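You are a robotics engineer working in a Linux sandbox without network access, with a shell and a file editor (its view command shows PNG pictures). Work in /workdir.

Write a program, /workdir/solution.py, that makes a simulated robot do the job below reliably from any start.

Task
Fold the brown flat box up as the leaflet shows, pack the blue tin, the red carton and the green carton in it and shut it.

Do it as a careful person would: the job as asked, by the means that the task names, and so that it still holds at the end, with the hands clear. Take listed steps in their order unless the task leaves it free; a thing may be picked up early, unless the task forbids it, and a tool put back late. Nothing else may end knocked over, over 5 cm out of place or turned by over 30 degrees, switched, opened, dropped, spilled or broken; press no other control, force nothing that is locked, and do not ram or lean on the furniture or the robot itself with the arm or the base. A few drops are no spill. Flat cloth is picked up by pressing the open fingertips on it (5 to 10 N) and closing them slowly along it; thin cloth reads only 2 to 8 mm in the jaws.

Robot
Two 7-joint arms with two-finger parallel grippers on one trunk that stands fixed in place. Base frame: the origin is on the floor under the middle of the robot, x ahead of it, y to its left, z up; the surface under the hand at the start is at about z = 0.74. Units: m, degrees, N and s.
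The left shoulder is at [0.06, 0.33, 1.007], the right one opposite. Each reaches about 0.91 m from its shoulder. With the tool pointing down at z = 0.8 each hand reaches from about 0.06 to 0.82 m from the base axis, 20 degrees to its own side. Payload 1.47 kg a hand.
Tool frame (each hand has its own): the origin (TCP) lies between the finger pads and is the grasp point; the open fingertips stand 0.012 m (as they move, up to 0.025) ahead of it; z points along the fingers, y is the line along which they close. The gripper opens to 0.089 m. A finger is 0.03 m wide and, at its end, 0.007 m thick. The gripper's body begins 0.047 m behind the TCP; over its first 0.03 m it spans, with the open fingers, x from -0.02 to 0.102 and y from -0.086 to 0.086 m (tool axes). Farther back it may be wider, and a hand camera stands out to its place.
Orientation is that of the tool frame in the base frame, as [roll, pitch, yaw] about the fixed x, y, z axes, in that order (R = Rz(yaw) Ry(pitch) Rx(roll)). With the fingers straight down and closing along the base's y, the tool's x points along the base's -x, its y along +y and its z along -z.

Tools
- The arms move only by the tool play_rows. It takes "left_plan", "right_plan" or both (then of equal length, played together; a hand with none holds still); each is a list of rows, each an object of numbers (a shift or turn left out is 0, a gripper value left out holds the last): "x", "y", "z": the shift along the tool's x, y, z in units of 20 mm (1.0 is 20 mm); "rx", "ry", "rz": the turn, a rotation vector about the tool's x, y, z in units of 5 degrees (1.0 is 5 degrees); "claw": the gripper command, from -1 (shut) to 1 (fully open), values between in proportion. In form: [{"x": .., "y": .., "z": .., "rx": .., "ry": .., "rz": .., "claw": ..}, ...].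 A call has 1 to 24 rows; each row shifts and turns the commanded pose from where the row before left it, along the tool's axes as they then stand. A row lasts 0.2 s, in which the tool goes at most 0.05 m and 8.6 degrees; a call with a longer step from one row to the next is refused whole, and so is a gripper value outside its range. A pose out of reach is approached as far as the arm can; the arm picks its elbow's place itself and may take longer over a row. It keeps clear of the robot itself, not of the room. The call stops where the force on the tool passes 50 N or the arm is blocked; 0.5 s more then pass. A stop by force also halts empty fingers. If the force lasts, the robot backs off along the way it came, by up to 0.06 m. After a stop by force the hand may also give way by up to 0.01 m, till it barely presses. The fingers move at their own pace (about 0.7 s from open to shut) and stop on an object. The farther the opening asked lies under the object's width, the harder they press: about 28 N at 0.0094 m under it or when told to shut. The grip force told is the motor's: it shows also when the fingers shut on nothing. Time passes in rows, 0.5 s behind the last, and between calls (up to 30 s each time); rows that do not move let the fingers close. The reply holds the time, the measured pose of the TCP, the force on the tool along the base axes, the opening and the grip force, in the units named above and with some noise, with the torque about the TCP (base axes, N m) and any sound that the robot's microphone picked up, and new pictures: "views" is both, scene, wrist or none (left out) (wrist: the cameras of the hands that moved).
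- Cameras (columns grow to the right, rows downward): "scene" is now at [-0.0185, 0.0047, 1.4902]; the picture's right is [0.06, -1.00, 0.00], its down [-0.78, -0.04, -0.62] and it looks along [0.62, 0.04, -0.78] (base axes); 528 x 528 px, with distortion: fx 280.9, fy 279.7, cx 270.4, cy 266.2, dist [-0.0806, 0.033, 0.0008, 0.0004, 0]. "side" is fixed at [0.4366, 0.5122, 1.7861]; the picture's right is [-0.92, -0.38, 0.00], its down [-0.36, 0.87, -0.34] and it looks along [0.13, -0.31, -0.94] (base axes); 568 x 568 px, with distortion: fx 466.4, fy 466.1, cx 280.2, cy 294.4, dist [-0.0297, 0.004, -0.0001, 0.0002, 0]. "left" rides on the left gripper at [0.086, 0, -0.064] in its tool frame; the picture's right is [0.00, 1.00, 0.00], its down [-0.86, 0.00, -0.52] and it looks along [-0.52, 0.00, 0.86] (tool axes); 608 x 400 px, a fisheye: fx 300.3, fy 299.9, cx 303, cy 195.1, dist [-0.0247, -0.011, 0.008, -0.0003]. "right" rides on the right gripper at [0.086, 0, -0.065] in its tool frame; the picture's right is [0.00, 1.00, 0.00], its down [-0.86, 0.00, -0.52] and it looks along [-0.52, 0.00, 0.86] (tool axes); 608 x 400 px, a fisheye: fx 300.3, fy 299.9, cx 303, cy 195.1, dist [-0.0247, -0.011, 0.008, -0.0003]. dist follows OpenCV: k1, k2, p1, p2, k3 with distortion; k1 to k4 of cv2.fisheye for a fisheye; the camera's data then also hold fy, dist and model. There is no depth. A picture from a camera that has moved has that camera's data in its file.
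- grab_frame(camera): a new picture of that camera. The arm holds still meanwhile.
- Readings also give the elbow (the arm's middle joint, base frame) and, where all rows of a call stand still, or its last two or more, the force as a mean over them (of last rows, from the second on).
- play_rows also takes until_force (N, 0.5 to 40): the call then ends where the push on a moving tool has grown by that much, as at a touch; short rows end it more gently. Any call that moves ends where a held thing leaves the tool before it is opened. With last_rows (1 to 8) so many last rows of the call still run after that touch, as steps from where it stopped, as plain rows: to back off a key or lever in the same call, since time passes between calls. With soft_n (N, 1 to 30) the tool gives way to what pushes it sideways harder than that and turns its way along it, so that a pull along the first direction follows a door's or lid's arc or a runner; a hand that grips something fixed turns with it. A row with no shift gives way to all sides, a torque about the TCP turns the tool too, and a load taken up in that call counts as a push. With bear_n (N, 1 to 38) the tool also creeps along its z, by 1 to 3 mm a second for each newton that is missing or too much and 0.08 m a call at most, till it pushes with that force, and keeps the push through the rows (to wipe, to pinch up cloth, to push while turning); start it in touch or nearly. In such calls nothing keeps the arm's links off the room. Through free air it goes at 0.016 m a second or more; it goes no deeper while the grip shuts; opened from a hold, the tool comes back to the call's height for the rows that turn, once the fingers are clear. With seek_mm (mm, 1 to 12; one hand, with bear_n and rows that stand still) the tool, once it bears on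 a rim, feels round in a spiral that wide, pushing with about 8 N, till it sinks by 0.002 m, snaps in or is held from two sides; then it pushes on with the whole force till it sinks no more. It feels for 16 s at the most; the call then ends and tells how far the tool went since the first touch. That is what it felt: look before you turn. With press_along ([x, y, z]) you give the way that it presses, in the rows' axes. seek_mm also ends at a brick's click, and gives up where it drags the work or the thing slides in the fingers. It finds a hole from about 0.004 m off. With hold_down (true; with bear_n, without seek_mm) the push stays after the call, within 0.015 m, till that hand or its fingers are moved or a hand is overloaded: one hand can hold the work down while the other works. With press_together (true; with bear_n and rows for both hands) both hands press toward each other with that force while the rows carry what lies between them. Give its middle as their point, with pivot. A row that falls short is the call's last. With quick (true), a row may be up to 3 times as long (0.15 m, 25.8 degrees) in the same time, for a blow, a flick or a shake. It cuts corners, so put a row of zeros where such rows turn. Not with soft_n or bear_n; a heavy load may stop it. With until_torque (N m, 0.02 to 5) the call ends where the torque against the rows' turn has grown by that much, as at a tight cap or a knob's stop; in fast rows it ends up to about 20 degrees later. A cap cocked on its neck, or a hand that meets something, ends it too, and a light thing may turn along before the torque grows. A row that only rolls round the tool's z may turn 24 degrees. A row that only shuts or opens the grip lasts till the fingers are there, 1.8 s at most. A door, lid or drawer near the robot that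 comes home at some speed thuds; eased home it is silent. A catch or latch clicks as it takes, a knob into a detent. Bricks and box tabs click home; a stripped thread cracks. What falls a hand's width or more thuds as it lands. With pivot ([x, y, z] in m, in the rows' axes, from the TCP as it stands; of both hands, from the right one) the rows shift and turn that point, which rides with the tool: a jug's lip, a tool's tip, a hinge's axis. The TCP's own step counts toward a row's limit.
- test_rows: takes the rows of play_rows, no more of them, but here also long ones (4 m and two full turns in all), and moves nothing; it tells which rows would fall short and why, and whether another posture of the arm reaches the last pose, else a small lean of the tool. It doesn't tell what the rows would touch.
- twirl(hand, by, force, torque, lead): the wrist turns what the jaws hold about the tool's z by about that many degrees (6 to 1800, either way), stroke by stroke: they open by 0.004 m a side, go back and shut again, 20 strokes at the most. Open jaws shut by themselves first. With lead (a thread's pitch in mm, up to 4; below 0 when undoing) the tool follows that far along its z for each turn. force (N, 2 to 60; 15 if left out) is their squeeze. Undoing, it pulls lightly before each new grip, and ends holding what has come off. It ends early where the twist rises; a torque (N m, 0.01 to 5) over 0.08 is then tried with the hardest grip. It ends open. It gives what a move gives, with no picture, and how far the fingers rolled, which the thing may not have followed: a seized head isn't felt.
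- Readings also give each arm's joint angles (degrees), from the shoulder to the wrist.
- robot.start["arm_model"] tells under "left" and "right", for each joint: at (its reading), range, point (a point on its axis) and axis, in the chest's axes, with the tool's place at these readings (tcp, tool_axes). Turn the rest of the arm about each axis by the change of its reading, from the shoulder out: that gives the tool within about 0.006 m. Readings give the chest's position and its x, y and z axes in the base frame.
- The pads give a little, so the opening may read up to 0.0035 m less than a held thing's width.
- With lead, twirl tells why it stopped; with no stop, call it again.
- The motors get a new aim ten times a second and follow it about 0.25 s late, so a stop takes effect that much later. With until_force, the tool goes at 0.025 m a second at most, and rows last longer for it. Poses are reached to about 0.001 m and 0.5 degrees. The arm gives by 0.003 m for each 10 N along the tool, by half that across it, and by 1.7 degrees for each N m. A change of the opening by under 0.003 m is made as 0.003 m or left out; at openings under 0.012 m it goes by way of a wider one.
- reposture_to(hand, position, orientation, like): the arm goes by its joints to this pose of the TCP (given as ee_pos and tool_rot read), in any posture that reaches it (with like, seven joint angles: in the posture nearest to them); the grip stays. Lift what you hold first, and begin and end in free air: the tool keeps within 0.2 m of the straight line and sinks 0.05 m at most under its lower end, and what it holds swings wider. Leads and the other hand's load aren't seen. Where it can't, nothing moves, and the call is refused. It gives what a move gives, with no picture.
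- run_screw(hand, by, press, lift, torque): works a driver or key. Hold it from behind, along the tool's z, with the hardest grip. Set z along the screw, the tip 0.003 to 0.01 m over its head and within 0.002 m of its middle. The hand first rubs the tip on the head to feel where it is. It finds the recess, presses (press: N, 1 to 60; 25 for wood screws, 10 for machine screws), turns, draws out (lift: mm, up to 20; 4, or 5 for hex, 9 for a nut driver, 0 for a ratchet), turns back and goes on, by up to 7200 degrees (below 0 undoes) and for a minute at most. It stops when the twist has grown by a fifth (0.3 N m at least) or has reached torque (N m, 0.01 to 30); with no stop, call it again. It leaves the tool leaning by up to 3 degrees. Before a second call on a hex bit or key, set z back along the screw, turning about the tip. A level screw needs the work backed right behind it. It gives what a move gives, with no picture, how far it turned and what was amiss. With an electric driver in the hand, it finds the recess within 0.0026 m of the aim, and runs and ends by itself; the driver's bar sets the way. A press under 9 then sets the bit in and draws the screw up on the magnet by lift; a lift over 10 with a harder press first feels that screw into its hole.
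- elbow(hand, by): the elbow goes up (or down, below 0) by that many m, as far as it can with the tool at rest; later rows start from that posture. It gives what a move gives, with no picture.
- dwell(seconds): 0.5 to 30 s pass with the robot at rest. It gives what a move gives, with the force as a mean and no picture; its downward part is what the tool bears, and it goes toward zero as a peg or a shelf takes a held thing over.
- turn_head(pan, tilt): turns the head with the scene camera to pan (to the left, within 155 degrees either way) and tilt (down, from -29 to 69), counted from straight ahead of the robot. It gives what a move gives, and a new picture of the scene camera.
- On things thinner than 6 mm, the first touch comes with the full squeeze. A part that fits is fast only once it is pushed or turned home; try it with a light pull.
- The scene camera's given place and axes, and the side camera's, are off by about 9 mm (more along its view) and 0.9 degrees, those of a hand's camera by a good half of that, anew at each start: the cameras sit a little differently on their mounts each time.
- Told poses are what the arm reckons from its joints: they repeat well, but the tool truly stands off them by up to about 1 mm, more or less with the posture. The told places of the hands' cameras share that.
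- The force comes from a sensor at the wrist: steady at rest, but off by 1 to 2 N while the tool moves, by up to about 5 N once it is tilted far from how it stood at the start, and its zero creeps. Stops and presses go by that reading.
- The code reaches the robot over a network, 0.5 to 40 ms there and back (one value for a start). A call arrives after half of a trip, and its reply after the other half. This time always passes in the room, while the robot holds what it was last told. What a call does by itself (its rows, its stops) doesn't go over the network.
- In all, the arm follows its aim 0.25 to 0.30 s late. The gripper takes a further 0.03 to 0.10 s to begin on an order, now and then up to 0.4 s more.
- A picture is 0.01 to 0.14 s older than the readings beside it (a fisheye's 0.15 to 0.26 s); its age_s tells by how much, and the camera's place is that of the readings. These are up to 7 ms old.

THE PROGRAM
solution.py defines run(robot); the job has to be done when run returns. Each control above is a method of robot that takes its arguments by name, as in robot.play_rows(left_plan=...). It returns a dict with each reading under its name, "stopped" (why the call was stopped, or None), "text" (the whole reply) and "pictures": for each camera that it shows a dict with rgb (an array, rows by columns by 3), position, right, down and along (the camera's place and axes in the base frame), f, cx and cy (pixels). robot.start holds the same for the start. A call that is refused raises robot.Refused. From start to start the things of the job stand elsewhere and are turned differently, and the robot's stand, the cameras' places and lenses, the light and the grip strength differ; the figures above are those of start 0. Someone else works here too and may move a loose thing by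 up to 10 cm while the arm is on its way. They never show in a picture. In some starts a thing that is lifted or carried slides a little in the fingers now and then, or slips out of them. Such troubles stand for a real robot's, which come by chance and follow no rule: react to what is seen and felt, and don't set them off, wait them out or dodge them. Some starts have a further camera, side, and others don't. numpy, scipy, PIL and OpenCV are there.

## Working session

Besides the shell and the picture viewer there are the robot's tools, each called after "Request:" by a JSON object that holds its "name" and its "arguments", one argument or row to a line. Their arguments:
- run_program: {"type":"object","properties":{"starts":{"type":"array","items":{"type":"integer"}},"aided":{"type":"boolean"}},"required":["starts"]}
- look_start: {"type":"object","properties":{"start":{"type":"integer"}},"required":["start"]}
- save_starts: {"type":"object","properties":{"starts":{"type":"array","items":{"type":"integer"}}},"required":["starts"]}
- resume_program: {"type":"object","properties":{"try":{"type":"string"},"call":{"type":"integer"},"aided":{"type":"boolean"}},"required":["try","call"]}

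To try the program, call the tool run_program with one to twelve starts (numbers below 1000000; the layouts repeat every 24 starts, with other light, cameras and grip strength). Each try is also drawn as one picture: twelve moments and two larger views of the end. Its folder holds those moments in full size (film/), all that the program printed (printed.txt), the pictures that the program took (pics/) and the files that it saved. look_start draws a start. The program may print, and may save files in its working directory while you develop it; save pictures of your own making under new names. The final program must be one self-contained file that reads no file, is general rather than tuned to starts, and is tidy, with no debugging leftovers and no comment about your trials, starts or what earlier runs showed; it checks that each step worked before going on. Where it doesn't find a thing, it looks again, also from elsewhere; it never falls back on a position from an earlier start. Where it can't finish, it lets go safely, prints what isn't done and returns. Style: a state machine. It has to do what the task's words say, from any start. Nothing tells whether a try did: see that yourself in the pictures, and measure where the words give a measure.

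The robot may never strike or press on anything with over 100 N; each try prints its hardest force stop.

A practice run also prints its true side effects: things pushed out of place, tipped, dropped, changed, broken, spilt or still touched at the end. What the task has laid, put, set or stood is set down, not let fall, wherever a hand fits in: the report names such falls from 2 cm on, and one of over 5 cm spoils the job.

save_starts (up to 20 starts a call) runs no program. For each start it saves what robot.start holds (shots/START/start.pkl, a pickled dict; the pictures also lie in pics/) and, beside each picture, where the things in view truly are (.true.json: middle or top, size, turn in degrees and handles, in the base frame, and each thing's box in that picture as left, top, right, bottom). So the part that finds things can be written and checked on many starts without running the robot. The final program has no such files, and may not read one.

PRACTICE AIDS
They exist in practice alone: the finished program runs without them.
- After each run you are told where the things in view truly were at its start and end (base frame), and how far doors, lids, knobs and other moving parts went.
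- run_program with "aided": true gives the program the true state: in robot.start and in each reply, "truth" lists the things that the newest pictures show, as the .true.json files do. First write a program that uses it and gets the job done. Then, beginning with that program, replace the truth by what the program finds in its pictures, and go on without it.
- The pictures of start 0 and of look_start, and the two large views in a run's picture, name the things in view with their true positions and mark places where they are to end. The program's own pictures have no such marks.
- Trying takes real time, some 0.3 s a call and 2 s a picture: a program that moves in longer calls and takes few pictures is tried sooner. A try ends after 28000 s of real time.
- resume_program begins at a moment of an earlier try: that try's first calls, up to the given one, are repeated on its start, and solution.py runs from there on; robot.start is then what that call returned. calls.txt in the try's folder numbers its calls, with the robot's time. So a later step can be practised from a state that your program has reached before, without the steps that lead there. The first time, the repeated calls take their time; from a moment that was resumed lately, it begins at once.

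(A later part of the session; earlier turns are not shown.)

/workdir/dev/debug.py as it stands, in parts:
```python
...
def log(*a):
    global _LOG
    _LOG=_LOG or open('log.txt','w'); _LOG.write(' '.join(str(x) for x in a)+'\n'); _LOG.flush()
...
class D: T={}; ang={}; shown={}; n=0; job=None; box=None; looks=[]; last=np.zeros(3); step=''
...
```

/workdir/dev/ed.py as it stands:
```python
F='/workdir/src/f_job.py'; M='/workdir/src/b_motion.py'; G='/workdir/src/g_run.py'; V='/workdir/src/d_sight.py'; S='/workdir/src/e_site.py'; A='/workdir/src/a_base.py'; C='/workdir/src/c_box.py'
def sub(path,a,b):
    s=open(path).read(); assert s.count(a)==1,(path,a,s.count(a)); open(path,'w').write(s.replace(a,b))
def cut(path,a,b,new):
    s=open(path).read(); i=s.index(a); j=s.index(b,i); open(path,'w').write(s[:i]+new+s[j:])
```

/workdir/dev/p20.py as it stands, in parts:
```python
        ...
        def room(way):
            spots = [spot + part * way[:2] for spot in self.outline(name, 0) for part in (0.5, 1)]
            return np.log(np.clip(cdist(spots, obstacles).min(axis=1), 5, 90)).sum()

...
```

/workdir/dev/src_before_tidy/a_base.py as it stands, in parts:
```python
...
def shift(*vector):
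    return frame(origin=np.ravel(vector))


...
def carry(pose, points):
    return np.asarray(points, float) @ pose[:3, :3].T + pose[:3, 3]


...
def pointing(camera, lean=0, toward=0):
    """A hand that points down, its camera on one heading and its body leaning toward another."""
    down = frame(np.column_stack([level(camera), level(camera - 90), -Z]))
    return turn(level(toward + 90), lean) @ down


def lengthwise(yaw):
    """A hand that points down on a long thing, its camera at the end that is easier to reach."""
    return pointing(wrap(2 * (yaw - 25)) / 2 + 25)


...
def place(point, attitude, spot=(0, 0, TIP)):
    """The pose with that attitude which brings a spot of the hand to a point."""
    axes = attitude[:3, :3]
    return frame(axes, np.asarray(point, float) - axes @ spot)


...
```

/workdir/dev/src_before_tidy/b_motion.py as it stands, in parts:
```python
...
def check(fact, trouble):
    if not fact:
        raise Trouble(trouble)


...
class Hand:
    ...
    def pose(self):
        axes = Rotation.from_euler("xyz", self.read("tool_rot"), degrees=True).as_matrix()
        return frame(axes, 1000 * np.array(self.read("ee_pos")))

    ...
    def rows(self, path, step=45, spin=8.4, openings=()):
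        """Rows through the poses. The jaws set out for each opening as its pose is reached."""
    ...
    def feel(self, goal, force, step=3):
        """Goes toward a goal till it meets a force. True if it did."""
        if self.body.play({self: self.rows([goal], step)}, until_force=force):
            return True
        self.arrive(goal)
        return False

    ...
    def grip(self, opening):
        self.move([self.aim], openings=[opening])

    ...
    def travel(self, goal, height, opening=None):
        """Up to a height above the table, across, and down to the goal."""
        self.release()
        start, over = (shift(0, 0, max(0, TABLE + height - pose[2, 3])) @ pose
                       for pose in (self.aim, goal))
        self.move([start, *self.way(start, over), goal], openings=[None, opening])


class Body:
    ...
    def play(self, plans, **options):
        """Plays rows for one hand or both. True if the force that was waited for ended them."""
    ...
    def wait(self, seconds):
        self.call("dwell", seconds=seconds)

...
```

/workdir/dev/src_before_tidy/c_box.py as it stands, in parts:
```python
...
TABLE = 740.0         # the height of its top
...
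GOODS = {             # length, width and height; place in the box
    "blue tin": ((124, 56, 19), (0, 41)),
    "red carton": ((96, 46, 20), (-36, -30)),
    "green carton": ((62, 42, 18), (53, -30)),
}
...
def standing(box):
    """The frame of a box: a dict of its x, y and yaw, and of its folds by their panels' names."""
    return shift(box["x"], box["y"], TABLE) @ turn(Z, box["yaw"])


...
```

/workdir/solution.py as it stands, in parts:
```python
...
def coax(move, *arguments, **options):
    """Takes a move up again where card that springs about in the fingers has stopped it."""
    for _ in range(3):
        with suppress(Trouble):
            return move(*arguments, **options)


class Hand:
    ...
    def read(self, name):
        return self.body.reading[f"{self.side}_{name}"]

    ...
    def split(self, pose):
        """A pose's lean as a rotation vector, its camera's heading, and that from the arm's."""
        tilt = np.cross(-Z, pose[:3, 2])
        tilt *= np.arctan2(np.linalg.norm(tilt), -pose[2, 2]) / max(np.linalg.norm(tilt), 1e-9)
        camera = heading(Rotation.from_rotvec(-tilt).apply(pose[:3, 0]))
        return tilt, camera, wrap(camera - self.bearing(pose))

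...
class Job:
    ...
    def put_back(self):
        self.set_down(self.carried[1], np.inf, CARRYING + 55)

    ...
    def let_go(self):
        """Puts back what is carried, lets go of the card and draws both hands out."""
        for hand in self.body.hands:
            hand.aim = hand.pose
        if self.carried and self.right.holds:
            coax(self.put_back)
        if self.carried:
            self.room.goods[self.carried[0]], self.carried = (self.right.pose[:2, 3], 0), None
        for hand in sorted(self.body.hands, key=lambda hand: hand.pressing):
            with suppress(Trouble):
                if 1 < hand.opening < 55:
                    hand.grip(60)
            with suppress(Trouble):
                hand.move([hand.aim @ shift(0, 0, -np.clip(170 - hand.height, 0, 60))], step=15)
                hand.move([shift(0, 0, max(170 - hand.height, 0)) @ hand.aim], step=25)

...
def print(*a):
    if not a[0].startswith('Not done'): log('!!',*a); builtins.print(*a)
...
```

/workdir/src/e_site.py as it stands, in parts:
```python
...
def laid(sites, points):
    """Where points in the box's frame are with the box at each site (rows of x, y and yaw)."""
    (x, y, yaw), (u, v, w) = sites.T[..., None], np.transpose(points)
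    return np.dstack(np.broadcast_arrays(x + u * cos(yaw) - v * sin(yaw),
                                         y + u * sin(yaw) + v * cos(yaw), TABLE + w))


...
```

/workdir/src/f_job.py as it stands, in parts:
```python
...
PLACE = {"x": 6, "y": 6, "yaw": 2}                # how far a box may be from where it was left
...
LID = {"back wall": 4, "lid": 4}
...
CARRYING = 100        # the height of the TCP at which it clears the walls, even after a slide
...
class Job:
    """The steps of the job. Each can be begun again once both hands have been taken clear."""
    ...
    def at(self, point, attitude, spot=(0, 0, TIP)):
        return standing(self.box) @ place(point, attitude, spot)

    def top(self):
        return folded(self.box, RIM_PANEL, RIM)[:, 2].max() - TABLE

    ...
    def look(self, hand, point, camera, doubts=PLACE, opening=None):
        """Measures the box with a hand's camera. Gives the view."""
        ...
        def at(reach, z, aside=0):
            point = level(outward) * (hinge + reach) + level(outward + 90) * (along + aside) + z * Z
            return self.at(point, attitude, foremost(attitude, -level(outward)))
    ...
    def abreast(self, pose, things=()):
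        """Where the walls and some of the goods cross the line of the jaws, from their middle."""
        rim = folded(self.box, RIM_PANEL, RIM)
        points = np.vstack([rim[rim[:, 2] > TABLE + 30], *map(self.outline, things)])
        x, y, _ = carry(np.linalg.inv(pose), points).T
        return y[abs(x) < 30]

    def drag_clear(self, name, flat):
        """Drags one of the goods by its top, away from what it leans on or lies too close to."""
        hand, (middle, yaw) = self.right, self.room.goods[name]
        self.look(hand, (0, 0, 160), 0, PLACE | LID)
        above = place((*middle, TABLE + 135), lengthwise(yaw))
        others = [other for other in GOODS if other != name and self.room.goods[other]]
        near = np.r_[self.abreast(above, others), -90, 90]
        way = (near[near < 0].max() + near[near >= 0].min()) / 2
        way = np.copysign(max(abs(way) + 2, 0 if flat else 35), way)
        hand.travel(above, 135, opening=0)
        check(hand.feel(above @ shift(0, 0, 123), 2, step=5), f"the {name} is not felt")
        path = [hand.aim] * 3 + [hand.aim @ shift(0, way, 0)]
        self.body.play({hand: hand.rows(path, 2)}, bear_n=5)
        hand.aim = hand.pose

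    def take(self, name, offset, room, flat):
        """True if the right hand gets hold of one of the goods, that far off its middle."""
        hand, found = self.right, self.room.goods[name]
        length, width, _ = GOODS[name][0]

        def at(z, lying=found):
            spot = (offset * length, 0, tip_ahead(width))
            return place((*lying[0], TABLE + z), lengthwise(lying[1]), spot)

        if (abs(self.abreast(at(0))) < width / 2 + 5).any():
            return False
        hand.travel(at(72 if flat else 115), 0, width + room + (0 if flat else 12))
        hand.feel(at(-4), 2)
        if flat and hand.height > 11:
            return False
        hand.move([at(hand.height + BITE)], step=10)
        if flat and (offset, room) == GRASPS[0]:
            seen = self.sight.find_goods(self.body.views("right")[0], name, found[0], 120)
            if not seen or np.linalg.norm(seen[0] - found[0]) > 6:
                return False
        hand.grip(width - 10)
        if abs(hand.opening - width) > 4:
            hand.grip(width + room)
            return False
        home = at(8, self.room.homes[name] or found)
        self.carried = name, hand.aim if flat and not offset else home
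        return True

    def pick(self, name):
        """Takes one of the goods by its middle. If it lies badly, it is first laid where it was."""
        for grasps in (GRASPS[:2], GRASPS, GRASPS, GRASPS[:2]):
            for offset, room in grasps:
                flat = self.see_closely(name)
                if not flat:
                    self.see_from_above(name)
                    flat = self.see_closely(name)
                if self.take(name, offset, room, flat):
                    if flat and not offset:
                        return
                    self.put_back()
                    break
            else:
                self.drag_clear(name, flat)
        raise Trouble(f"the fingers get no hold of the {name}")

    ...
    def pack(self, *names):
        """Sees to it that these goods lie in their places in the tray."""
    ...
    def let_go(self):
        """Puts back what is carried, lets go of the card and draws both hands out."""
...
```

```bash
cd /workdir && W=170 ./LL 049_start17 20 21 | grep -vE 'move/travel' | head -80; W=170 ./LL 049_start9 21 21 | grep -vE 'move/travel' | head -50
```

```text
## /workdir/runs/049_start17
== 20 pack the red carton call 339 try 0 real 1739
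341 feel/see_clos t693 R[-36.4 -259.7 101.5] F[0.5 0.3 0.1] w88.8 |
GOODS red carton [ 340.5 -127.3 -84.2] [ 0.5 -0.3 -0.2]
345 feel/take t701 R[-38.4 -261.8 6.2] F[0.2 0.3 0.5] w62.2 TOUCH |
346 move/take t701 R[-36.7 -262. 11.5] F[0.4 0.2 -0.1] w62.2 |
GOODS red carton [ 340.5 -126.9 -84.1] [ 0.5 0.1 -0.1]
349 move/grip t704 R[-36.8 -262. 8.9] F[-0. 0.2 0.1] w45.9 g26 |
LOOK 25 146/0.58 x 403>403.2(+0.2) y 130>128.3(-0.7) yaw -6>-5.8(-0.1) BW 7>5.7(-2.2) LID 16>17.8(+2.8)
354 move/grip t711 R[-36.9 -4.7 78.3] F[0.4 0.2 0. ] w55.9 |
355 wait/_set_dow t712 |
!! DROP red carton -5 (array([-37.2, -14.4, 13. ]), 0, 171.0)
!! Trouble in 'pack the red carton': dropped on purpose
LOOK 26 465/0.62 x 403>403.8(+0.9) y 127>129.6(+0.7) yaw -6>-5.8(-0.1) BW 7>5.7(-2.2) LID 16>17.0(+2.0)
== 20 pack the red carton call 377 try 1 real 1846
379 feel/see_clos t752 R[-39.2 -5.2 101.4] F[0.3 0.1 0.1] w88.8 |
GOODS red carton [365.6 120.1 -9.4] [ 0.6 1.1 -0.4]
383 feel/take t759 R[-39.2 -14.2 22.3] F[-0.1 0.3 0.9] w62.2 TOUCH |
385 feel/see_clos t763 R[-37.2 -12.8 102.2] F[0.5 0.1 0.1] w88.8 |
GOODS red carton [365.8 119.9 -9.2] [ 0.8 0.9 -0.2]
389 feel/take t769 R[-36.8 -13.1 22.2] F[0.2 -0.4 0.9] w52.9 TOUCH |
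391 feel/see_clos t773 R[-37.1 -13.5 101.5] F[0.1 0.1 0. ] w88.8 |
GOODS red carton [365.4 119.8 -9.3] [ 0.4 0.8 -0.3]
395 feel/take t780 R[-65.4 -11.5 22. ] F[0.1 -0.4 1. ] w59.9 TOUCH |
397 feel/see_clos t784 R[-38.2 -14. 101.8] F[0.4 0.3 0. ] w88.8 |
GOODS red carton [365.8 119.6 -9.4] [ 0.8 0.6 -0.4]
401 feel/take t791 R[-8.9 -16. 22.4] F[0. -0.1 0.8] w59.9 TOUCH |
403 feel/see_clos t795 R[-36.8 -13.5 102. ] F[0.2 0.2 -0.1] w88.8 |
GOODS red carton [365.7 120.1 -9.4] [ 0.7 1.1 -0.4]
407 feel/take t800 R[-87. -10.3 49.5] F[0.2 -0.2 0.9] w59.9 TOUCH |
409 feel/see_clos t804 R[-37.3 -13.3 102. ] F[0.1 0.3 0.1] w88.8 |
GOODS red carton [365.7 120. -9.3] [ 0.7 1. -0.3]
413 feel/take t811 R[12.9 -16.1 22.1] F[0.2 -0.1 0.6] w59.9 TOUCH |
415 feel/drag_cle t818 R[-37.1 -12.9 23.3] F[0.4 0.1 0.4] TOUCH |
416 drag_c/pick t822 R[-38.2 -31.9 23. ] F[0.2 3.3 5.6] |
418 feel/see_clos t825 R[-37.1 -16.9 98.4] F[0.3 0.2 0. ] w88.8 |
GOODS red carton [362.6 100.6 -11.1] [-0.4 0.6 -0.1]
422 feel/take t830 R[-38.2 -36.5 48.6] F[0.4 0.3 -0.3] w62.2 TOUCH | box[-0.6 -2.6 0.1]
424 feel/see_clos t834 R[-37.8 -33.3 102.1] F[0.2 0.2 -0.1] w88.8 |
GOODS red carton [362.4 98.5 -11. ] [0.4 0.5 0. ]
428 feel/take t841 R[-38.4 -34.8 8.4] F[0.2 0.4 0. ] w52.9 TOUCH |
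429 move/take t842 R[-37.9 -35.9 12.6] F[0.2 0.3 -0.1] w52.9 |
430 move/grip t843 R[-37.8 -35.9 11.9] F[0.4 0.1 0.4] w45.9 g26 |
LOOK 35 120/0.48 x 404>402.8(-0.0) y 130>124.6(-1.8) yaw -6>-5.4(-0.1) BW 6>4.1(-3.9) LID 17>17.9(+2.9)
435 feel/set_down t851 R[-35.4 -30.8 12. ] F[0.1 0.4 0.8] w45.9 g26 TOUCH |
436 move/grip t852 R[-35.4 -31. 12.8] F[0.4 0.2 0.1] w52.2 |
437 move/set_down t854 R[-36.5 -29.8 96. ] F[0.3 0.3 -0.1] w52.2 |
LOOK 36 80/0.53 x 404>403.2(+0.3) y 130>127.0(+0.7) yaw -6>-5.6(-0.2) BW 6>6.7(-1.4) LID 17>15.5(+1.5)
GOODS blue tin [408.8 168.7 -6.2] [ 1.8 0.7 -0.2]
GOODS red carton [365.1 103.7 -5.8] [0.1 1.7 0.2]
== 21 pack the green carton call 440 try 0 real 2040
442 feel/see_clos t862 R[41.5 -236.8 102.2] F[0.2 0.4 -0.1] w88.8 |
GOODS green carton [ 417.4 -114.8 -84.2] [ 0.4 0.2 -0.2]
446 feel/take t870 R[38.7 -239.4 6.3] F[0.2 0.3 0.5] w58.1 TOUCH |
447 move/take t871 R[37.3 -238.7 10.8] F[0.2 0.3 0. ] w58.1 |
GOODS green carton [ 416.8 -115.1 -84.1] [-0.2 -0.1 -0.1]
450 move/grip t873 R[37.5 -238.6 8.4] F[0.3 0.3 -0.1] w41.1 g23 |
LOOK 41 142/0.58 x 403>403.3(+0.6) y 127>125.3(-1.1) yaw -6>-5.6(-0.3) BW 7>4.5(-3.5) LID 16>17.8(+3.8)
455 move/grip t880 R[49.6 -74.5 76.7] F[0.2 0.2 -0.1] w51.1 |
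456 wait/_set_dow t881 |
!! DROP green carton -75 (array([ 34.3, -64. , 24. ]), 90, 175.0)
!! Trouble in 'pack the green carton': dropped on purpose
459 move/grip t884 R[49.6 -74.5 78.4] F[0.4 0.2 -0.1] w60.3 |
LOOK 42 435/0.58 x 402>403.4(+0.6) y 124>126.6(+0.1) yaw -6>-5.6(-0.3) BW 7>5.5(-2.5) LID 16>16.0(+2.0)
== 21 pack the green carton call 479 try 1 real 2145
481 feel/see_clos t920 R[48.9 -74.4 102.1] F[0.3 0.3 0.1] w88.8 |
GOODS green carton tilt90 None None
GOODS green carton askew tilt90 [431.7 62.2 -6. ] [ 0.7 2.2 -1. ]
488 feel/see_clos t931 R[34.3 -61.6 101.3] F[0.3 0.2 0.1] w88.8 |
GOODS green carton tilt90 None None
492 feel/take t939 R[34.2 -62.1 48. ] F[0.1 0.4 -0.1] w69.9 |
493 feel/take t943 R[34.1 -61.7 3.2] F[0.3 -0.1 0.8] w69.9 TOUCH |
494 move/take t944 R[34.6 -61.8 10.7] F[0.3 0.2 -0.1] w69.9 |
495 move/grip t945 R[34.7 -62. 4.7] F[0.6 -0.5 0.2] w31.8 | box[-0.9 4.9 0.7]
496 move/grip t946 R[34.4 -61.9 8.1] F[0.2 0.2 0. ] w58.1 |
498 feel/see_clos t950 R[34.7 -61. 101.6] F[0.2 0.2 0.1] w88.8 |
GOODS green carton tilt90 None None
GOODS green carton askew tilt90 [432.6 67.3 -5.5] [ 1.6 2.3 -0.5]
505 feel/see_clos t961 R[34.7 -56. 102.2] F[0.3 0.2 0. ] w88.8 |
GOODS green carton tilt90 None None
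## /workdir/runs/049_start9
== 21 pack the green carton call 443 try 0 real 2050
445 feel/see_clos t852 R[-0.9 -282. 101.3] F[-0. 0.7 -0.4] w88.8 |
GOODS green carton [ 410.3 -209.7 69.4] [-0.7 -0.7 0.4]
449 feel/take t860 R[-6. -280.8 5.9] F[-0.1 0.3 0.7] w57.9 TOUCH |
450 move/take t861 R[-6.4 -281. 10.9] F[0.1 0.3 -0.6] w57.9 |
GOODS green carton [ 409.9 -210.7 69.7] [-1.1 -1.7 0.7]
453 move/grip t863 R[-6.4 -280.9 8.6] F[-0. 0.4 0. ] w41.6 g19 |
LOOK 42 172/0.66 x 431>430.4(+0.0) y 70>68.9(-0.7) yaw -3>-2.9(+0.3) BW 9>6.3(-1.0) LID 11>12.7(-0.1)
458 move/grip t870 R[62. 10.1 77.2] F[-0.1 0.3 0.1] w51.5 |
459 wait/_set_dow t871 |
!! DROP green carton 10 (array([ 62.6, -43.6, 12. ]), 180, 176.0)
!! Trouble in 'pack the green carton': dropped on purpose
462 move/grip t874 R[61.9 10. 78.6] F[-0.1 0.4 0.1] w59.5 |
LOOK 43 494/0.64 x 431>430.9(+0.6) y 67>69.6(-0.1) yaw -3>-3.0(+0.1) BW 9>5.0(-2.3) LID 11>14.3(+1.5)
== 21 pack the green carton call 482 try 1 real 2156
484 feel/see_clos t911 R[63.5 9.2 101.3] F[-0.4 0.3 0. ] w88.3 |
GOODS green carton tilt180 [485.2 23.5 -4.6] [-5.8 0.5 -0.6]
488 feel/see_clos t916 R[58. -44.2 101. ] F[-0. 0.1 0. ] w88.3 |
GOODS green carton tilt180 [485.7 23.5 -4.1] [-5.3 0.5 -0.1]
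492 feel/take t921 R[58.6 -44.8 52. ] F[-0.3 -0.2 0.6] w57.6 TOUCH |
494 feel/see_clos t924 R[57.2 -42.8 101.7] F[-0.6 -0. -0.2] w88.3 |
GOODS green carton tilt180 [485.4 23.3 -4.1] [-5.6 0.3 -0.1]
498 feel/take t929 R[57.3 -43.4 49.6] F[-0.4 0.2 -0.3] w48.3 TOUCH |
500 feel/see_clos t933 R[56.4 -42.8 102. ] F[0. 0. -0.1] w88.3 |
GOODS green carton tilt180 [485.3 22.5 -4.2] [-5.7 0.5 0.8]
504 feel/take t938 R[38.3 -43.3 52. ] F[-0.3 0.2 0.4] w55.7 TOUCH |
506 feel/see_clos t941 R[56.4 -44.6 101.8] F[-0.4 -0. -0.2] w88.3 |
GOODS green carton tilt180 [485.5 22.3 -4.4] [-5.5 0.3 0.6]
510 feel/take t946 R[75.8 -45.2 52.1] F[-0.4 0.2 0.4] w55.7 TOUCH |
512 feel/see_clos t950 R[57.3 -44.2 101.8] F[-0.4 -0.3 0. ] w88.3 |
GOODS green carton tilt180 [485.4 22.7 -4.3] [-5.6 0.7 0.7]
516 feel/take t954 R[24.4 -42.9 52.1] F[-0. 0.2 0.1] w55.7 TOUCH |
518 feel/see_clos t958 R[56.6 -44.3 101. ] F[-0.2 -0. -0.4] w88.3 |
GOODS green carton tilt180 [485.2 22.7 -4.6] [-5.8 0.7 0.4]
522 feel/take t963 R[89.5 -44.4 52.4] F[-0.3 -0. 0.7] w55.7 TOUCH |
524 feel/drag_cle t970 R[55.7 -44.4 21.2] F[-0.1 -0. 0.6] TOUCH |
525 drag_c/pick t973 R[57.7 -27.6 20.9] F[0.4 -2.8 5.5] |
527 feel/see_clos t977 R[56.4 -42.6 100. ] F[-0.2 0.4 0.1] w88.8 |
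GOODS green carton tilt180 [486.3 35.3 -4.6] [-5.7 0.3 0.4]
531 feel/take t984 R[56.8 -30.1 14.3] F[-0.5 -0. -0.1] w57.9 TOUCH |
533 feel/see_clos t988 R[56. -30.7 101.9] F[-0.1 -0.1 -0.2] w88.8 |
GOODS green carton tilt180 [487. 34.9 -4.9] [-5. 0.9 0.1]
537 feel/take t996 R[57. -30.8 4.6] F[-0.3 0.3 -0.3] w48.8 TOUCH |
538 move/take t996 R[58. -32.3 8.4] F[-0.1 0.2 -0.3] w48.8 |
539 move/grip t998 R[58.2 -32.2 7.5] F[-0.1 0.1 -0.5] w41.6 g18 |
LOOK 53 183/0.71 x 431>430.6(+0.5) y 70>68.5(-0.8) yaw -3>-3.1(+0.4) BW 5>6.1(-1.3) LID 14>12.6(+0.0)
544 feel/set_down t1006 R[53.2 -30.8 7.5] F[0.1 0.3 0.2] w41.6 g19 TOUCH |
545 move/grip t1007 R[53.1 -30.8 8.1] F[0.2 0.2 -0.2] w47.7 |
546 move/set_down t1009 R[52.2 -30.5 95.6] F[-0.1 -0. 0. ] w47.7 |
```

```bash
cd /workdir && for d in runs/04[4-9]_* runs/05*; do f=$(find $d -name log.txt); [ -n "$f" ] && awk -v d=$d '/^== /{s=$2} s>=19&&s<=21&&/held thing left/{print d, s, $0; getline; getline; print "    ", $0}' $f | cut -c1-220; done; W=170 ./LL 050_start34 20 20 | head -50; ls runs/051_start17/film | head -20; grep -n "pack the red" runs/051_start17/*/log.txt runs/051_start17/log.txt 2>/dev/null | head -3
```

```text
runs/044_start6 19 250 move/travel t549 R[-66.6 -68.5 70.9] F[-0. 1. 0.1] w49.2 STOP stopped in row 11 (right hand): the held thing left the tool; the commanded pose is now the measured one  | box[-1.  -1.1 -0.4]
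     251 move/let_go t550 L[29.5 223.4 170.3] F[-0. 0.7 -0.1] w88.8   |
runs/050_start34 20 281 move/travel t584 R[3.4 -178.2 75.4] F[0.4 0.2 0.6] w36.1 STOP stopped in row 7 (right hand): the held thing left the tool; the commanded pose is now the measured one  |
     282 move/let_go t584 L[29.9 224.9 170.1] F[0. -0.1 0.1] w88.9   |
runs/051_start9 20 343 move/travel t685 R[-53. -79.1 75.8] F[0.1 0.4 0.3] w35.5 STOP stopped in row 10 (right hand): the held thing left the tool; the commanded pose is now the measured one  |
     344 move/let_go t686 L[30.1 224.9 169.9] F[-0.5 0.3 0.1] w88.8   |
## /workdir/runs/050_start34
== 20 pack the red carton call 267 try 0 real 1572
268 move/travel t566 R[49.7 -349.9 146.8] F[0.1 -0.3 0.6] w88.9 |
269 feel/see_clos t569 R[50.2 -350.1 101. ] F[0. -0.2 0.7] w88.9 |
GOODS red carton [ 417.8 -137.5 -3.1] None
272 move/travel t571 R[49.7 -349.6 74.4] F[0.1 -0.1 0.9] w61.9 |
273 feel/take t577 R[49.5 -349.9 5.9] F[0.5 0.2 0.7] w61.9 TOUCH |
274 move/take t578 R[48.3 -350.2 11. ] F[0.6 0.1 0.5] w61.9 |
GOODS red carton [ 416.8 -136.2 -3.6] None
277 move/grip t580 R[48.5 -350.1 8.3] F[0.2 0.4 1.2] w46.0 g22 |
278 move/travel t581 L[29.9 224.6 168.9] F[0.2 0.1 0.2] w88.9 |
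LOOK 16 114/0.45 x 405>405.1 y 216>212.2 yaw -6>-5.6 BW 11>9.3 LID 8>9.3
281 move/travel t584 R[3.4 -178.2 75.4] F[0.4 0.2 0.6] w36.1 STOP stopped in row 7 (right hand): the held thing left the tool; |
!! Trouble in 'pack the red carton': stopped in row 7 (right hand): the held thing left the tool; 
284 move/grip t586 R[3.4 -178.2 78.8] F[0.7 0.3 0.6] w60.0 |
LOOK 17 458/0.61 x 403>405.0 y 216>216.2 yaw -6>-5.8 BW 11>3.9 LID 8>16.6
== 20 pack the red carton call 304 try 1 real 1692
305 move/travel t623 R[4.5 -178.1 146.8] F[0.4 -0.2 0.5] w88.9 |
306 feel/see_clos t626 R[4.4 -178.7 102. ] F[0.6 -0.1 0.9] w88.9 |
GOODS red carton [404.8 -53.5 -4. ] None
309 move/travel t628 R[28. -268.7 147. ] F[0.4 -0.1 0.7] w88.9 |
310 feel/see_clos t630 R[28.5 -268.2 101.9] F[0.3 -0.3 0.8] w88.9 |
GOODS red carton [404.6 -52.7 -4. ] None
313 move/travel t633 R[27.9 -267.8 74.8] F[0.6 -0.5 0.7] w61.9 |
314 feel/take t638 R[29. -267.8 6. ] F[0.1 -0.2 1.1] w61.9 TOUCH |
315 move/take t639 R[26.4 -267.2 11.2] F[0.6 -0.2 0.9] w61.9 |
GOODS red carton [403.9 -52.5 -4.1] None
318 move/grip t641 R[26.5 -267.3 8.5] F[0.4 0. 1.4] w46.0 g22 |
319 move/travel t644 L[29.8 225.5 165.6] F[0.4 0.1 0.3] w88.9 |
LOOK 21 121/0.48 x 405>404.9 y 216>214.3 yaw -6>-5.5 BW 4>3.0 LID 17>18.3
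322 move/travel t647 R[-36.6 -30. 75.5] F[0.3 -0.1 0. ] w46.0 g22 |
323 feel/set_down t651 R[-36.1 -30. 5.7] F[0.3 0. 1.3] w46.0 g22 TOUCH |
324 move/grip t652 R[-36.1 -30. 6.6] F[-0.1 -0. 1. ] w52.1 |
325 move/set_down t653 R[-36.5 -30.6 95.8] F[0.5 -0.4 0.3] w52.1 |
326 move/travel t655 R[0.1 -0.3 161.8] F[0.3 -0.4 0.2] w52.1 |
LOOK 22 105/0.65 x 405>404.9 y 216>215.5 yaw -6>-5.9 BW 4>6.3 LID 17>15.4
GOODS blue tin [411.8 255. -5.9] None
GOODS red carton [366.4 189. -6. ] None
00_0s.png
01_40s.png
02_96s.png
03_162s.png
04_253s.png
05_391s.png
06_589s.png
07_735s.png
08_866s.png
09_1071s.png
10_1265s.png
11_1515s.png
runs/051_start17/log.txt:424:== 20 pack the red carton call 369 try 0 real 2102
runs/051_start17/log.txt:445:!! Trouble in 'pack the red carton': dropped on purpose
runs/051_start17/log.txt:469:== 20 pack the red carton call 407 try 1 real 2220
```

```bash
cd /workdir/dev && PYTHONPATH=. python3 - <<'E'
from ed import *
cut(F,"    def drag_clear(self, name, flat):","    def take(self",'''    def shove(self, name, flat):
        """Moves one of the goods away from what it leans on or lies too close to.

        A finger pushes it from behind where there is room for one, else drags it by its top.
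        """
        hand, (middle, yaw) = self.right, self.room.goods[name]
        self.look(hand, (0, 0, 160), 0, PLACE | LID)
        above = place((*middle, TABLE + 135), lengthwise(yaw))
        walls = np.r_[self.abreast(above), -90, 90]
        first, last = walls[walls < 0].max(), walls[walls >= 0].min()
        others = [other for other in GOODS if other != name and self.room.goods[other]]
        cuts = np.sort(np.clip(np.r_[self.abreast(above, others), first, last], first, last))
        way = cuts[np.argmax(np.diff(cuts)):][:2].mean()
        way = np.copysign(max(abs(way) + 2, 0 if flat else 35), way)
        behind = -np.copysign(GOODS[name][0][1] / 2 + 14, way)

        def lower(aside, depth=123):
            hand.travel(above @ shift(0, aside, 0), 135, opening=0)
            return hand.feel(above @ shift(0, aside, depth), 2, step=5)

        check(lower(0), f"the {name} is not felt")
        if first + 10 < behind < last - 10:
            if not lower(behind, above[2, 3] - hand.pose[2, 3] + 10):
                hand.feel(hand.aim @ shift(0, way + np.copysign(7, way), 0), 5, step=5)
                return
            lower(0)
        path = [hand.aim] * 3 + [hand.aim @ shift(0, way, 0)]
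        self.body.play({hand: hand.rows(path, 2)}, bear_n=5)
        hand.aim = hand.pose

''')
sub(F,"self.drag_clear(name, flat)","self.shove(name, flat)")
E
cat > x4.py <<'E'

# ---- drops on purpose, one after another, to try the recovery
R_,G_='red carton','green carton'
CASES=[(R_,-37,-5,0),(R_,-37,-68,0),(R_,-37,-76,5),(G_,60,8,0),(G_,50,-70,0),(G_,50,-78,-10),(G_,50,-90,0)]
def run(robot):
    job=Job(robot); h=job.right; names=['blue tin']
    try:
        for name,x,y,a in CASES:
            if name not in names: names.append(name)
            log(f'== 30 case {name} {x} {y} {a} call {D.n} real {time.time()-_T0:.0f}')
            job.laid.discard(name); job.pick(name)
            h.travel(job.at((x,y,CARRYING),pointing(a),(0,0,0)),CARRYING); h.grip(h.opening+10); job.body.wait(1); t=D.T.get(name)
            I=np.linalg.inv(standing(job.box))
            log('!! DROP',name,y,t and (carry(I,1000*np.array(t['centre'])),t.get('tilt'),t['yaw']))
            for attempt in range(3):
                job.let_go()
                try: job.pack(*names); log('!! RECOVERED',attempt,D.n); break
                except Trouble as e: log('!! trouble',e)
            else: log('!! FAILED'); break
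    except Exception: log('!! CRASH',traceback.format_exc())
    job.let_go()
E
cd /workdir; ./B from=051_start17:20 x=dev/x4.py
```

```text
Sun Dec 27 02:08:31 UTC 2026
resume 051_start17 call 369
```

Request:
{"name": "resume_program", "arguments": {
  "try": "051_start17",
  "call": 369,
  "aided": true
}}

```text
start 17: the program ran to its end; ended at 1608 s after 554 calls; force stops 0; side effects: gift tubes was dropped, not set down; gift wax was dropped, not set down; red carton was let fall 5 cm into its place; green carton was let fall 5 cm into its place; picture: runs/052_start17/film.png
truly, at the start (base frame, m): brown flat box middle [0.425, 0.197, 0.741], turned 0.0 degrees; blue tin middle [0.257, -0.141, 0.755], turned -79.0 degrees; brown flat box inside top [0.425, 0.199, 0.743], turned 0.0 degrees; red carton middle [0.34, -0.128, 0.756], turned -84.0 degrees; green carton middle [0.417, -0.115, 0.755], turned -84.0 degrees; brown flat box back wall middle [0.424, 0.303, 0.741], turned to -0.0 degrees (shut 90.0, open 0.0); brown flat box left side middle [0.299, 0.197, 0.741], turned to 0.0 degrees (shut 90.0, open 0.0); brown flat box front wall middle [0.425, 0.091, 0.741], turned to -0.0 degrees (shut 90.0, open 0.0); goods board middle [0.334, -0.128, 0.743], turned -81.0 degrees; brown flat box right side middle [0.551, 0.198, 0.741], turned to 0.0 degrees (shut 90.0, open 0.0); brown flat box wall top middle [0.426, 0.064, 0.741], turned to -0.0 degrees (shut 90.0, open 0.0); brown flat box left back ear middle [0.299, 0.302, 0.741], turned to 0.0 degrees (shut 90.0, open 0.0); brown flat box left front ear middle [0.3, 0.089, 0.741], turned to -0.0 degrees (shut 90.0, open 0.0); brown flat box right back ear middle [0.55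, 0.303, 0.741], turned to 0.0 degrees (shut 90.0, open 0.0); box leaflet middle [0.691, 0.187, 0.873], turned -99.0 degrees; brown flat box inner wall middle [0.426, 0.037, 0.741], turned to -0.0 degrees (shut 90.0, open 0.0)
truly, at the end (base frame, m): brown flat box middle [0.403, 0.125, 0.741], turned -6.0 degrees; blue tin middle [0.41, 0.168, 0.752], turned 174.0 degrees; brown flat box inside top [0.404, 0.127, 0.743], turned -6.0 degrees; red carton middle [0.366, 0.1, 0.753], turned 174.0 degrees; green carton middle [0.454, 0.09, 0.752], turned 174.0 degrees; brown flat box lid flap middle [0.432, 0.397, 0.82], turned to 67.2 degrees (shut 90.0, open 0.0); brown flat box right lid wing middle [0.52, 0.312, 0.792], turned to 90.7 degrees (shut 90.0, open 0.0); brown flat box lid middle [0.424, 0.325, 0.774], turned to 12.6 degrees (shut 90.0, open 0.0); brown flat box wall top middle [0.395, 0.047, 0.79], turned to 82.3 degrees (shut 90.0, open 0.0); brown flat box inner wall middle [0.396, 0.051, 0.767], turned to 96.8 degrees (shut 90.0, open 0.0); brown flat box left lid wing middle [0.329, 0.332, 0.792], turned to 93.9 degrees (shut 90.0, open 0.0); brown flat box front wall middle [0.395, 0.044, 0.766], turned to 89.4 degrees (shut 90.0, open 0.0); brown flat box left side middle [0.302, 0.136, 0.766], turned to 89.3 degrees (shut 90.0, open 0.0); brown flat box right side middle [0.505, 0.114, 0.766], turned to 88.8 degrees (shut 90.0, open 0.0); brown flat box right back ear middle [0.486, 0.193, 0.766], turned to 93.6 degrees (shut 90.0, open 0.0); brown flat box left back ear middle [0.337, 0.21, 0.766], turned to 91.0 degrees (shut 90.0, open 0.0)
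truly, parts that move: brown flat box back wall turns from 90 (shut) to 0 (open) degrees: -0 at the start, -0.9 to 88.1 on the way, 7.4 at the end; brown flat box left side turns from 90 (shut) to 0 (open) degrees: 0 at the start, 0 to 134 on the way, 89.3 at the end; brown flat box front wall turns from 90 (shut) to 0 (open) degrees: -0 at the start, -0 to 90.6 on the way, 89.4 at the end; brown flat box right side turns from 90 (shut) to 0 (open) degrees: 0 at the start, 0 to 134.1 on the way, 88.8 at the end; brown flat box wall top turns from 90 (shut) to 0 (open) degrees: -0 at the start, -1.4 to 83.3 on the way, 82.3 at the end; brown flat box left back ear turns from 90 (shut) to 0 (open) degrees: 0 at the start, -0.1 to 157.8 on the way, 91 at the end; brown flat box left front ear turns from 90 (shut) to 0 (open) degrees: -0 at the start, -0 to 140.7 on the way, 89.6 at the end; brown flat box right back ear turns from 90 (shut) to 0 (open) degrees: 0 at the start, -0.1 to 162 on the way, 93.6 at the end
```

```bash
cd /workdir && ./L 052 '^==|^!!|shove|lower|askew' | cut -c1-150 | grep -v 'move/travel' | head -120
```

```text
## /workdir/runs/052_start17
== 30 case red carton -37 -5 0 call 369 real 1943
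!! DROP red carton -5 (array([-38.9,  -9. ,  23. ]), 28, 176.0)
403 feel/lower t801 R[-46.7 -9.2 36.1] F[0.2 0.1 0.1] TOUCH  |
405 feel/lower t808 R[-46.7 28.4 26.8] F[0.2 0.2 0. ]   |
406 feel/shove t810 R[-45.6 -3.2 26.9] F[0.1 0.4 0. ]   |
445 feel/lower t877 R[-38.3 -13.7 23. ] F[0.4 0.6 0.6] TOUCH  |
447 feel/lower t884 R[-38.7 22.5 22.2] F[0.3 0.5 0.7] TOUCH  |
449 feel/lower t892 R[-38. -14.8 23.1] F[0.3 0.2 0.7] TOUCH  |
450 shove/pick t895 R[-37.6 -31.1 23. ] F[0.2 3. 4.5]   |
!! RECOVERED 0 474
== 30 case red carton -37 -68 0 call 474 real 2295
!! DROP red carton -68 (array([-37.5, -55.7,  26. ]), 90, 174.0)
GOODS red carton askew tilt90 [361.   80.2  -6.4] [-1.   1.2 -0.4]
GOODS red carton askew tilt90 [361.9  79.7  -6.6] [-0.1  0.7 -0.6]
522 feel/lower t999 R[-38. -54. 49.1] F[-0.1 -0.2 1.2] TOUCH  |
523 shove/pick t1004 R[-37.4 -19.2 46.8] F[0.7 1.5 2.8]   |
566 feel/lower t1076 R[-35.5 -20.3 23. ] F[0.1 -0.2 1. ] TOUCH  |
568 feel/lower t1084 R[-37.4 16.6 22. ] F[0.1 -0.1 0.7] TOUCH  |
570 feel/lower t1091 R[-36.2 -20.3 23.3] F[0.2 0.5 0.4] TOUCH  |
571 shove/pick t1093 R[-36.8 -29.1 23.1] F[0.2 2.7 4.2]   |
!! RECOVERED 0 595
== 30 case red carton -37 -76 5 call 595 real 2663
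!! DROP red carton -76 (array([-38.8, -62.4,  26. ]), 90, 175.0)
GOODS red carton askew tilt90 [358.3  72.7  -5.2] [-1.7  1.7 -0.2]
GOODS red carton askew tilt90 [358.4  72.   -5. ] [-1.6  1.  -0. ]
643 feel/lower t1200 R[-39.8 -59.8 49.1] F[0. -0.3 0.8] TOUCH  |
644 shove/pick t1204 R[-40.5 -24.6 46.1] F[0.4 1.3 2.6]   |
!! RECOVERED 0 672
== 30 case green carton 60 8 0 call 672 real 2905
!! DROP green carton 8 (array([ 61. , -46.7,  12. ]), 180, 178.0)
711 feel/lower t1306 R[58.3 -47.4 21.2] F[0.1 0.2 0.7] TOUCH  |
712 shove/pick t1309 R[59.3 -29.5 20.9] F[0.1 -3. 5.4]   |
!! RECOVERED 0 737
== 30 case green carton 50 -70 0 call 737 real 3108
!! DROP green carton -70 (array([ 50.5, -59.8,  24. ]), 90, 174.0)
GOODS green carton askew tilt90 [450.   64.   -5.8] [1.  1.  0.2]
GOODS green carton askew tilt90 [449.6  63.3  -5.3] [0.6 0.3 0.7]
789 feel/lower t1422 R[51.1 -57.5 45.2] F[0.1 -0.2 1.1] TOUCH  |
790 shove/pick t1427 R[51. -22.2 41.3] F[0.8 1.3 2.7]   |
!! RECOVERED 0 814
== 30 case green carton 50 -78 -10 call 814 real 3352
!! DROP green carton -78 (array([  39. , -136.4,   13. ]), 169, 172.0)
!! RECOVERED 0 864
== 30 case green carton 50 -90 0 call 864 real 3489
!! DROP green carton -90 (array([  40.3, -126.8,   12. ]), 8, 172.0)
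!! RECOVERED 0 918
```

```bash
cd /workdir/dev && PYTHONPATH=. python3 - <<'E'
from ed import *
sub(F,'''        if self.carried and self.right.holds:
            coax(self.put_back)
''','''        for _ in range(3):
            with suppress(Trouble):
                if self.carried and self.right.holds:
                    self.put_back()
''')
E
cd /workdir; ./B final; awk 'length>100' solution.py; grep -nE 'open\(|pickle|log\(|truth|start [0-9]|trial|debug' solution.py; python3 - <<'E'
import ast,re
s=open('/workdir/solution.py').read(); t=ast.parse(s)
names=[n.name for n in ast.walk(t) if isinstance(n,(ast.FunctionDef,ast.ClassDef))]+[x.id for n in t.body if isinstance(n,ast.Assign) for g in n.targets for x in ast.walk(g) if isinstance(x,ast.Name)]
print('unused:',[n for n in set(names) if len(re.findall(r'\b'+n+r'\b',s))<2]); print(len(s.split('\n')),'lines')
E
cp solution.py dev/final_v1.py
```

```text
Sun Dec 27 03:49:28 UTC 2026
612:        red, green, blue = np.moveaxis(np.log(view.colour + 4), -1, 0)
694:        tones = np.dstack([np.log(view.light + 10), 4 * view.warmth])
unused: ['run']
1474 lines
```

Request:
{"name": "run_program", "arguments": {
  "starts": [42,43,44,45,46,47,24,26,28,30,33,36]
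}}

```text
start 42: the program ran to its end; ended at 723 s after 362 calls; force stops 0; side effects: none; picture: runs/053_start42/film.png
truly, at the start (base frame, m): brown flat box middle [0.457, 0.169, 0.741], turned -37.0 degrees; blue tin middle [0.372, -0.127, 0.755], turned -91.0 degrees; brown flat box inside top [0.458, 0.17, 0.743], turned -37.0 degrees; red carton middle [0.456, -0.132, 0.756], turned -96.0 degrees; green carton middle [0.534, -0.136, 0.755], turned -96.0 degrees; brown flat box left side middle [0.357, 0.245, 0.741], turned to 0.0 degrees (shut 90.0, open 0.0); goods board middle [0.45, -0.131, 0.743], turned -93.0 degrees; brown flat box left back ear middle [0.421, 0.328, 0.741], turned to 0.0 degrees (shut 90.0, open 0.0); brown flat box back wall middle [0.521, 0.253, 0.741], turned to -0.0 degrees (shut 90.0, open 0.0); brown flat box left front ear middle [0.292, 0.159, 0.741], turned to -0.0 degrees (shut 90.0, open 0.0); brown flat box front wall middle [0.393, 0.084, 0.741], turned to -0.0 degrees (shut 90.0, open 0.0); brown flat box wall top middle [0.376, 0.063, 0.741], turned to -0.0 degrees (shut 90.0, open 0.0); brown flat box right front ear middle [0.492, 0.007, 0.741], turned to -0.0 degrees (shut 90.0, open 0.0); brown flat box inner wall middle [0.36, 0.041, 0.741], turned to 0.0 degrees (shut 90.0, open 0.0); brown flat box right side middle [0.557, 0.092, 0.741], turned to 0.0 degrees (shut 90.0, open 0.0); brown flat box left lid wing middle [0.492, 0.405, 0.741], turned to 0.0 degrees (shut 90.0, open 0.0)
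truly, at the end (base frame, m): brown flat box middle [0.454, 0.187, 0.741], turned 1.0 degrees; blue tin middle [0.456, 0.228, 0.752], turned -180.0 degrees; brown flat box inside top [0.454, 0.189, 0.743], turned 1.0 degrees; red carton middle [0.418, 0.156, 0.753], turned -179.0 degrees; green carton middle [0.508, 0.157, 0.752], turned -180.0 degrees; brown flat box left back ear middle [0.379, 0.264, 0.766], turned to 90.5 degrees (shut 90.0, open 0.0); brown flat box back wall middle [0.453, 0.27, 0.766], turned to 87.5 degrees (shut 90.0, open 0.0); brown flat box left lid wing middle [0.358, 0.19, 0.769], turned to 92.5 degrees (shut 90.0, open 0.0); brown flat box lid middle [0.454, 0.194, 0.788], turned to 93.6 degrees (shut 90.0, open 0.0); brown flat box left side middle [0.353, 0.186, 0.766], turned to 89.5 degrees (shut 90.0, open 0.0); brown flat box right back ear middle [0.528, 0.266, 0.766], turned to 90.4 degrees (shut 90.0, open 0.0); brown flat box wall top middle [0.455, 0.109, 0.79], turned to 81.9 degrees (shut 90.0, open 0.0); brown flat box left front ear middle [0.383, 0.108, 0.766], turned to 89.6 degrees (shut 90.0, open 0.0); brown flat box lid flap middle [0.455, 0.117, 0.767], turned to 86.1 degrees (shut 90.0, open 0.0); brown flat box inner wall middle [0.455, 0.112, 0.767], turned to 97.1 degrees (shut 90.0, open 0.0); brown flat box right lid wing middle [0.551, 0.192, 0.769], turned to 89.1 degrees (shut 90.0, open 0.0)
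truly, parts that move: brown flat box left side turns from 90 (shut) to 0 (open) degrees: 0 at the start, 0 to 134.1 on the way, 89.5 at the end; brown flat box left back ear turns from 90 (shut) to 0 (open) degrees: 0 at the start, -0.1 to 158.6 on the way, 90.5 at the end; brown flat box back wall turns from 90 (shut) to 0 (open) degrees: -0 at the start, -0.6 to 90.6 on the way, 87.5 at the end; brown flat box left front ear turns from 90 (shut) to 0 (open) degrees: -0 at the start, -0 to 141.8 on the way, 89.6 at the end; brown flat box front wall turns from 90 (shut) to 0 (open) degrees: -0 at the start, -0 to 91.5 on the way, 89.5 at the end; brown flat box wall top turns from 90 (shut) to 0 (open) degrees: -0 at the start, -0.1 to 82.6 on the way, 81.9 at the end; brown flat box right front ear turns from 90 (shut) to 0 (open) degrees: -0 at the start, -0.1 to 138.2 on the way, 89.6 at the end; brown flat box inner wall turns from 90 (shut) to 0 (open) degrees: 0 at the start, -0.4 to 123.7 on the way, 97.1 at the end
Trouble in 'find the flat box': the flat box is not found

start 43: the program ran to its end; ended at 704 s after 341 calls; force stops 0; side effects: none; picture: runs/053_start43/film.png
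truly, at the start (base frame, m): brown flat box middle [0.44, 0.173, 0.741], turned 33.0 degrees; blue tin middle [0.312, -0.099, 0.755], turned -100.0 degrees; brown flat box inside top [0.439, 0.174, 0.743], turned 33.0 degrees; red carton middle [0.394, -0.117, 0.756], turned -105.0 degrees; green carton middle [0.47, -0.133, 0.755], turned -105.0 degrees; brown flat box front wall middle [0.497, 0.084, 0.741], turned to -0.0 degrees (shut 90.0, open 0.0); brown flat box back wall middle [0.383, 0.262, 0.741], turned to -0.0 degrees (shut 90.0, open 0.0); brown flat box left side middle [0.334, 0.105, 0.741], turned to 0.0 degrees (shut 90.0, open 0.0); brown flat box wall top middle [0.512, 0.061, 0.741], turned to -0.0 degrees (shut 90.0, open 0.0); brown flat box right side middle [0.546, 0.241, 0.741], turned to 0.0 degrees (shut 90.0, open 0.0); brown flat box left front ear middle [0.392, 0.015, 0.741], turned to -0.0 degrees (shut 90.0, open 0.0); brown flat box left back ear middle [0.277, 0.194, 0.741], turned to 0.0 degrees (shut 90.0, open 0.0); brown flat box inner wall middle [0.526, 0.038, 0.741], turned to -0.0 degrees (shut 90.0, open 0.0); brown flat box right front ear middle [0.603, 0.15, 0.741], turned to -0.0 degrees (shut 90.0, open 0.0); brown flat box right back ear middle [0.489, 0.329, 0.741], turned to 0.0 degrees (shut 90.0, open 0.0); brown flat box lid middle [0.328, 0.347, 0.741], turned to -0.0 degrees (shut 90.0, open 0.0)
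truly, at the end (base frame, m): brown flat box middle [0.452, 0.191, 0.741], turned 4.0 degrees; blue tin middle [0.447, 0.231, 0.752], turned -176.0 degrees; red carton middle [0.419, 0.158, 0.753], turned -176.0 degrees; green carton middle [0.509, 0.165, 0.752], turned -176.0 degrees; brown flat box left back ear middle [0.372, 0.264, 0.766], turned to 89.5 degrees (shut 90.0, open 0.0); brown flat box back wall middle [0.446, 0.273, 0.766], turned to 87.5 degrees (shut 90.0, open 0.0); brown flat box lid middle [0.451, 0.198, 0.788], turned to 93.6 degrees (shut 90.0, open 0.0); brown flat box left lid wing middle [0.356, 0.189, 0.77], turned to 93.3 degrees (shut 90.0, open 0.0); brown flat box left side middle [0.351, 0.184, 0.766], turned to 89.5 degrees (shut 90.0, open 0.0); brown flat box wall top middle [0.457, 0.113, 0.79], turned to 83.1 degrees (shut 90.0, open 0.0); thumb nut middle [0.545, -0.342, 0.748], turned 90.0 degrees; brown flat box left front ear middle [0.385, 0.108, 0.766], turned to 89.6 degrees (shut 90.0, open 0.0); brown flat box right lid wing middle [0.548, 0.202, 0.769], turned to 90.2 degrees (shut 90.0, open 0.0); brown flat box lid flap middle [0.457, 0.121, 0.767], turned to 86.1 degrees (shut 90.0, open 0.0); brown flat box inner wall middle [0.457, 0.116, 0.767], turned to 96.0 degrees (shut 90.0, open 0.0); bearing cap middle [0.565, -0.389, 0.746], turned -90.0 degrees
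truly, parts that move: brown flat box front wall turns from 90 (shut) to 0 (open) degrees: -0 at the start, -0 to 90.6 on the way, 89.4 at the end; brown flat box back wall turns from 90 (shut) to 0 (open) degrees: -0 at the start, -1.4 to 90.6 on the way, 87.5 at the end; brown flat box left side turns from 90 (shut) to 0 (open) degrees: 0 at the start, 0 to 135.1 on the way, 89.5 at the end; brown flat box wall top turns from 90 (shut) to 0 (open) degrees: -0 at the start, -0.4 to 83.8 on the way, 83.1 at the end; brown flat box right side turns from 90 (shut) to 0 (open) degrees: 0 at the start, 0 to 134.2 on the way, 89.6 at the end; brown flat box left front ear turns from 90 (shut) to 0 (open) degrees: -0 at the start, -1.6 to 141 on the way, 89.6 at the end; brown flat box left back ear turns from 90 (shut) to 0 (open) degrees: 0 at the start, -1.6 to 156.1 on the way, 89.5 at the end; brown flat box inner wall turns from 90 (shut) to 0 (open) degrees: -0 at the start, -0.6 to 123.7 on the way, 96 at the end

start 44: the program ran to its end; ended at 701 s after 342 calls; force stops 0; side effects: none; picture: runs/053_start44/film.png
truly, at the start (base frame, m): brown flat box middle [0.476, 0.165, 0.741], turned 16.0 degrees; blue tin middle [0.349, -0.169, 0.755], turned -86.0 degrees; brown flat box inside top [0.476, 0.167, 0.743], turned 16.0 degrees; red carton middle [0.433, -0.165, 0.756], turned -91.0 degrees; green carton middle [0.511, -0.162, 0.755], turned -91.0 degrees; goods board middle [0.427, -0.166, 0.743], turned -88.0 degrees; brown flat box left side middle [0.356, 0.13, 0.741], turned to 0.0 degrees (shut 90.0, open 0.0); brown flat box front wall middle [0.506, 0.064, 0.741], turned to -0.0 degrees (shut 90.0, open 0.0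); brown flat box back wall middle [0.446, 0.267, 0.741], turned to -0.0 degrees (shut 90.0, open 0.0); thumb nut middle [0.595, -0.392, 0.748], turned 90.0 degrees; brown flat box left front ear middle [0.386, 0.027, 0.741], turned to -0.0 degrees (shut 90.0, open 0.0); brown flat box left back ear middle [0.326, 0.231, 0.741], turned to 0.0 degrees (shut 90.0, open 0.0); brown flat box wall top middle [0.514, 0.037, 0.741], turned to -0.0 degrees (shut 90.0, open 0.0); brown flat box inner wall middle [0.522, 0.012, 0.741], turned to 0.0 degrees (shut 90.0, open 0.0); brown flat box right side middle [0.597, 0.201, 0.741], turned to 0.0 degrees (shut 90.0, open 0.0); thumb nut middle [0.653, -0.392, 0.748], turned 90.0 degrees
truly, at the end (base frame, m): brown flat box middle [0.47, 0.178, 0.741], turned 6.0 degrees; blue tin middle [0.468, 0.218, 0.752], turned -174.0 degrees; brown flat box inside top [0.47, 0.179, 0.743], turned 6.0 degrees; red carton middle [0.438, 0.143, 0.753], turned -174.0 degrees; green carton middle [0.528, 0.153, 0.752], turned -174.0 degrees; brown flat box left back ear middle [0.387, 0.248, 0.766], turned to 89.5 degrees (shut 90.0, open 0.0); brown flat box back wall middle [0.461, 0.26, 0.766], turned to 87.5 degrees (shut 90.0, open 0.0); brown flat box left lid wing middle [0.374, 0.171, 0.771], turned to 93.1 degrees (shut 90.0, open 0.0); brown flat box lid middle [0.469, 0.185, 0.789], turned to 92.6 degrees (shut 90.0, open 0.0); brown flat box left side middle [0.369, 0.167, 0.766], turned to 89.5 degrees (shut 90.0, open 0.0); goods board middle [0.427, -0.166, 0.743], turned -88.0 degrees; brown flat box wall top middle [0.478, 0.1, 0.79], turned to 80.0 degrees (shut 90.0, open 0.0); brown flat box left front ear middle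 [0.406, 0.092, 0.766], turned to 89.6 degrees (shut 90.0, open 0.0); brown flat box lid flap middle [0.477, 0.108, 0.769], turned to 87.1 degrees (shut 90.0, open 0.0); brown flat box right lid wing middle [0.566, 0.192, 0.771], turned to 90.1 degrees (shut 90.0, open 0.0)
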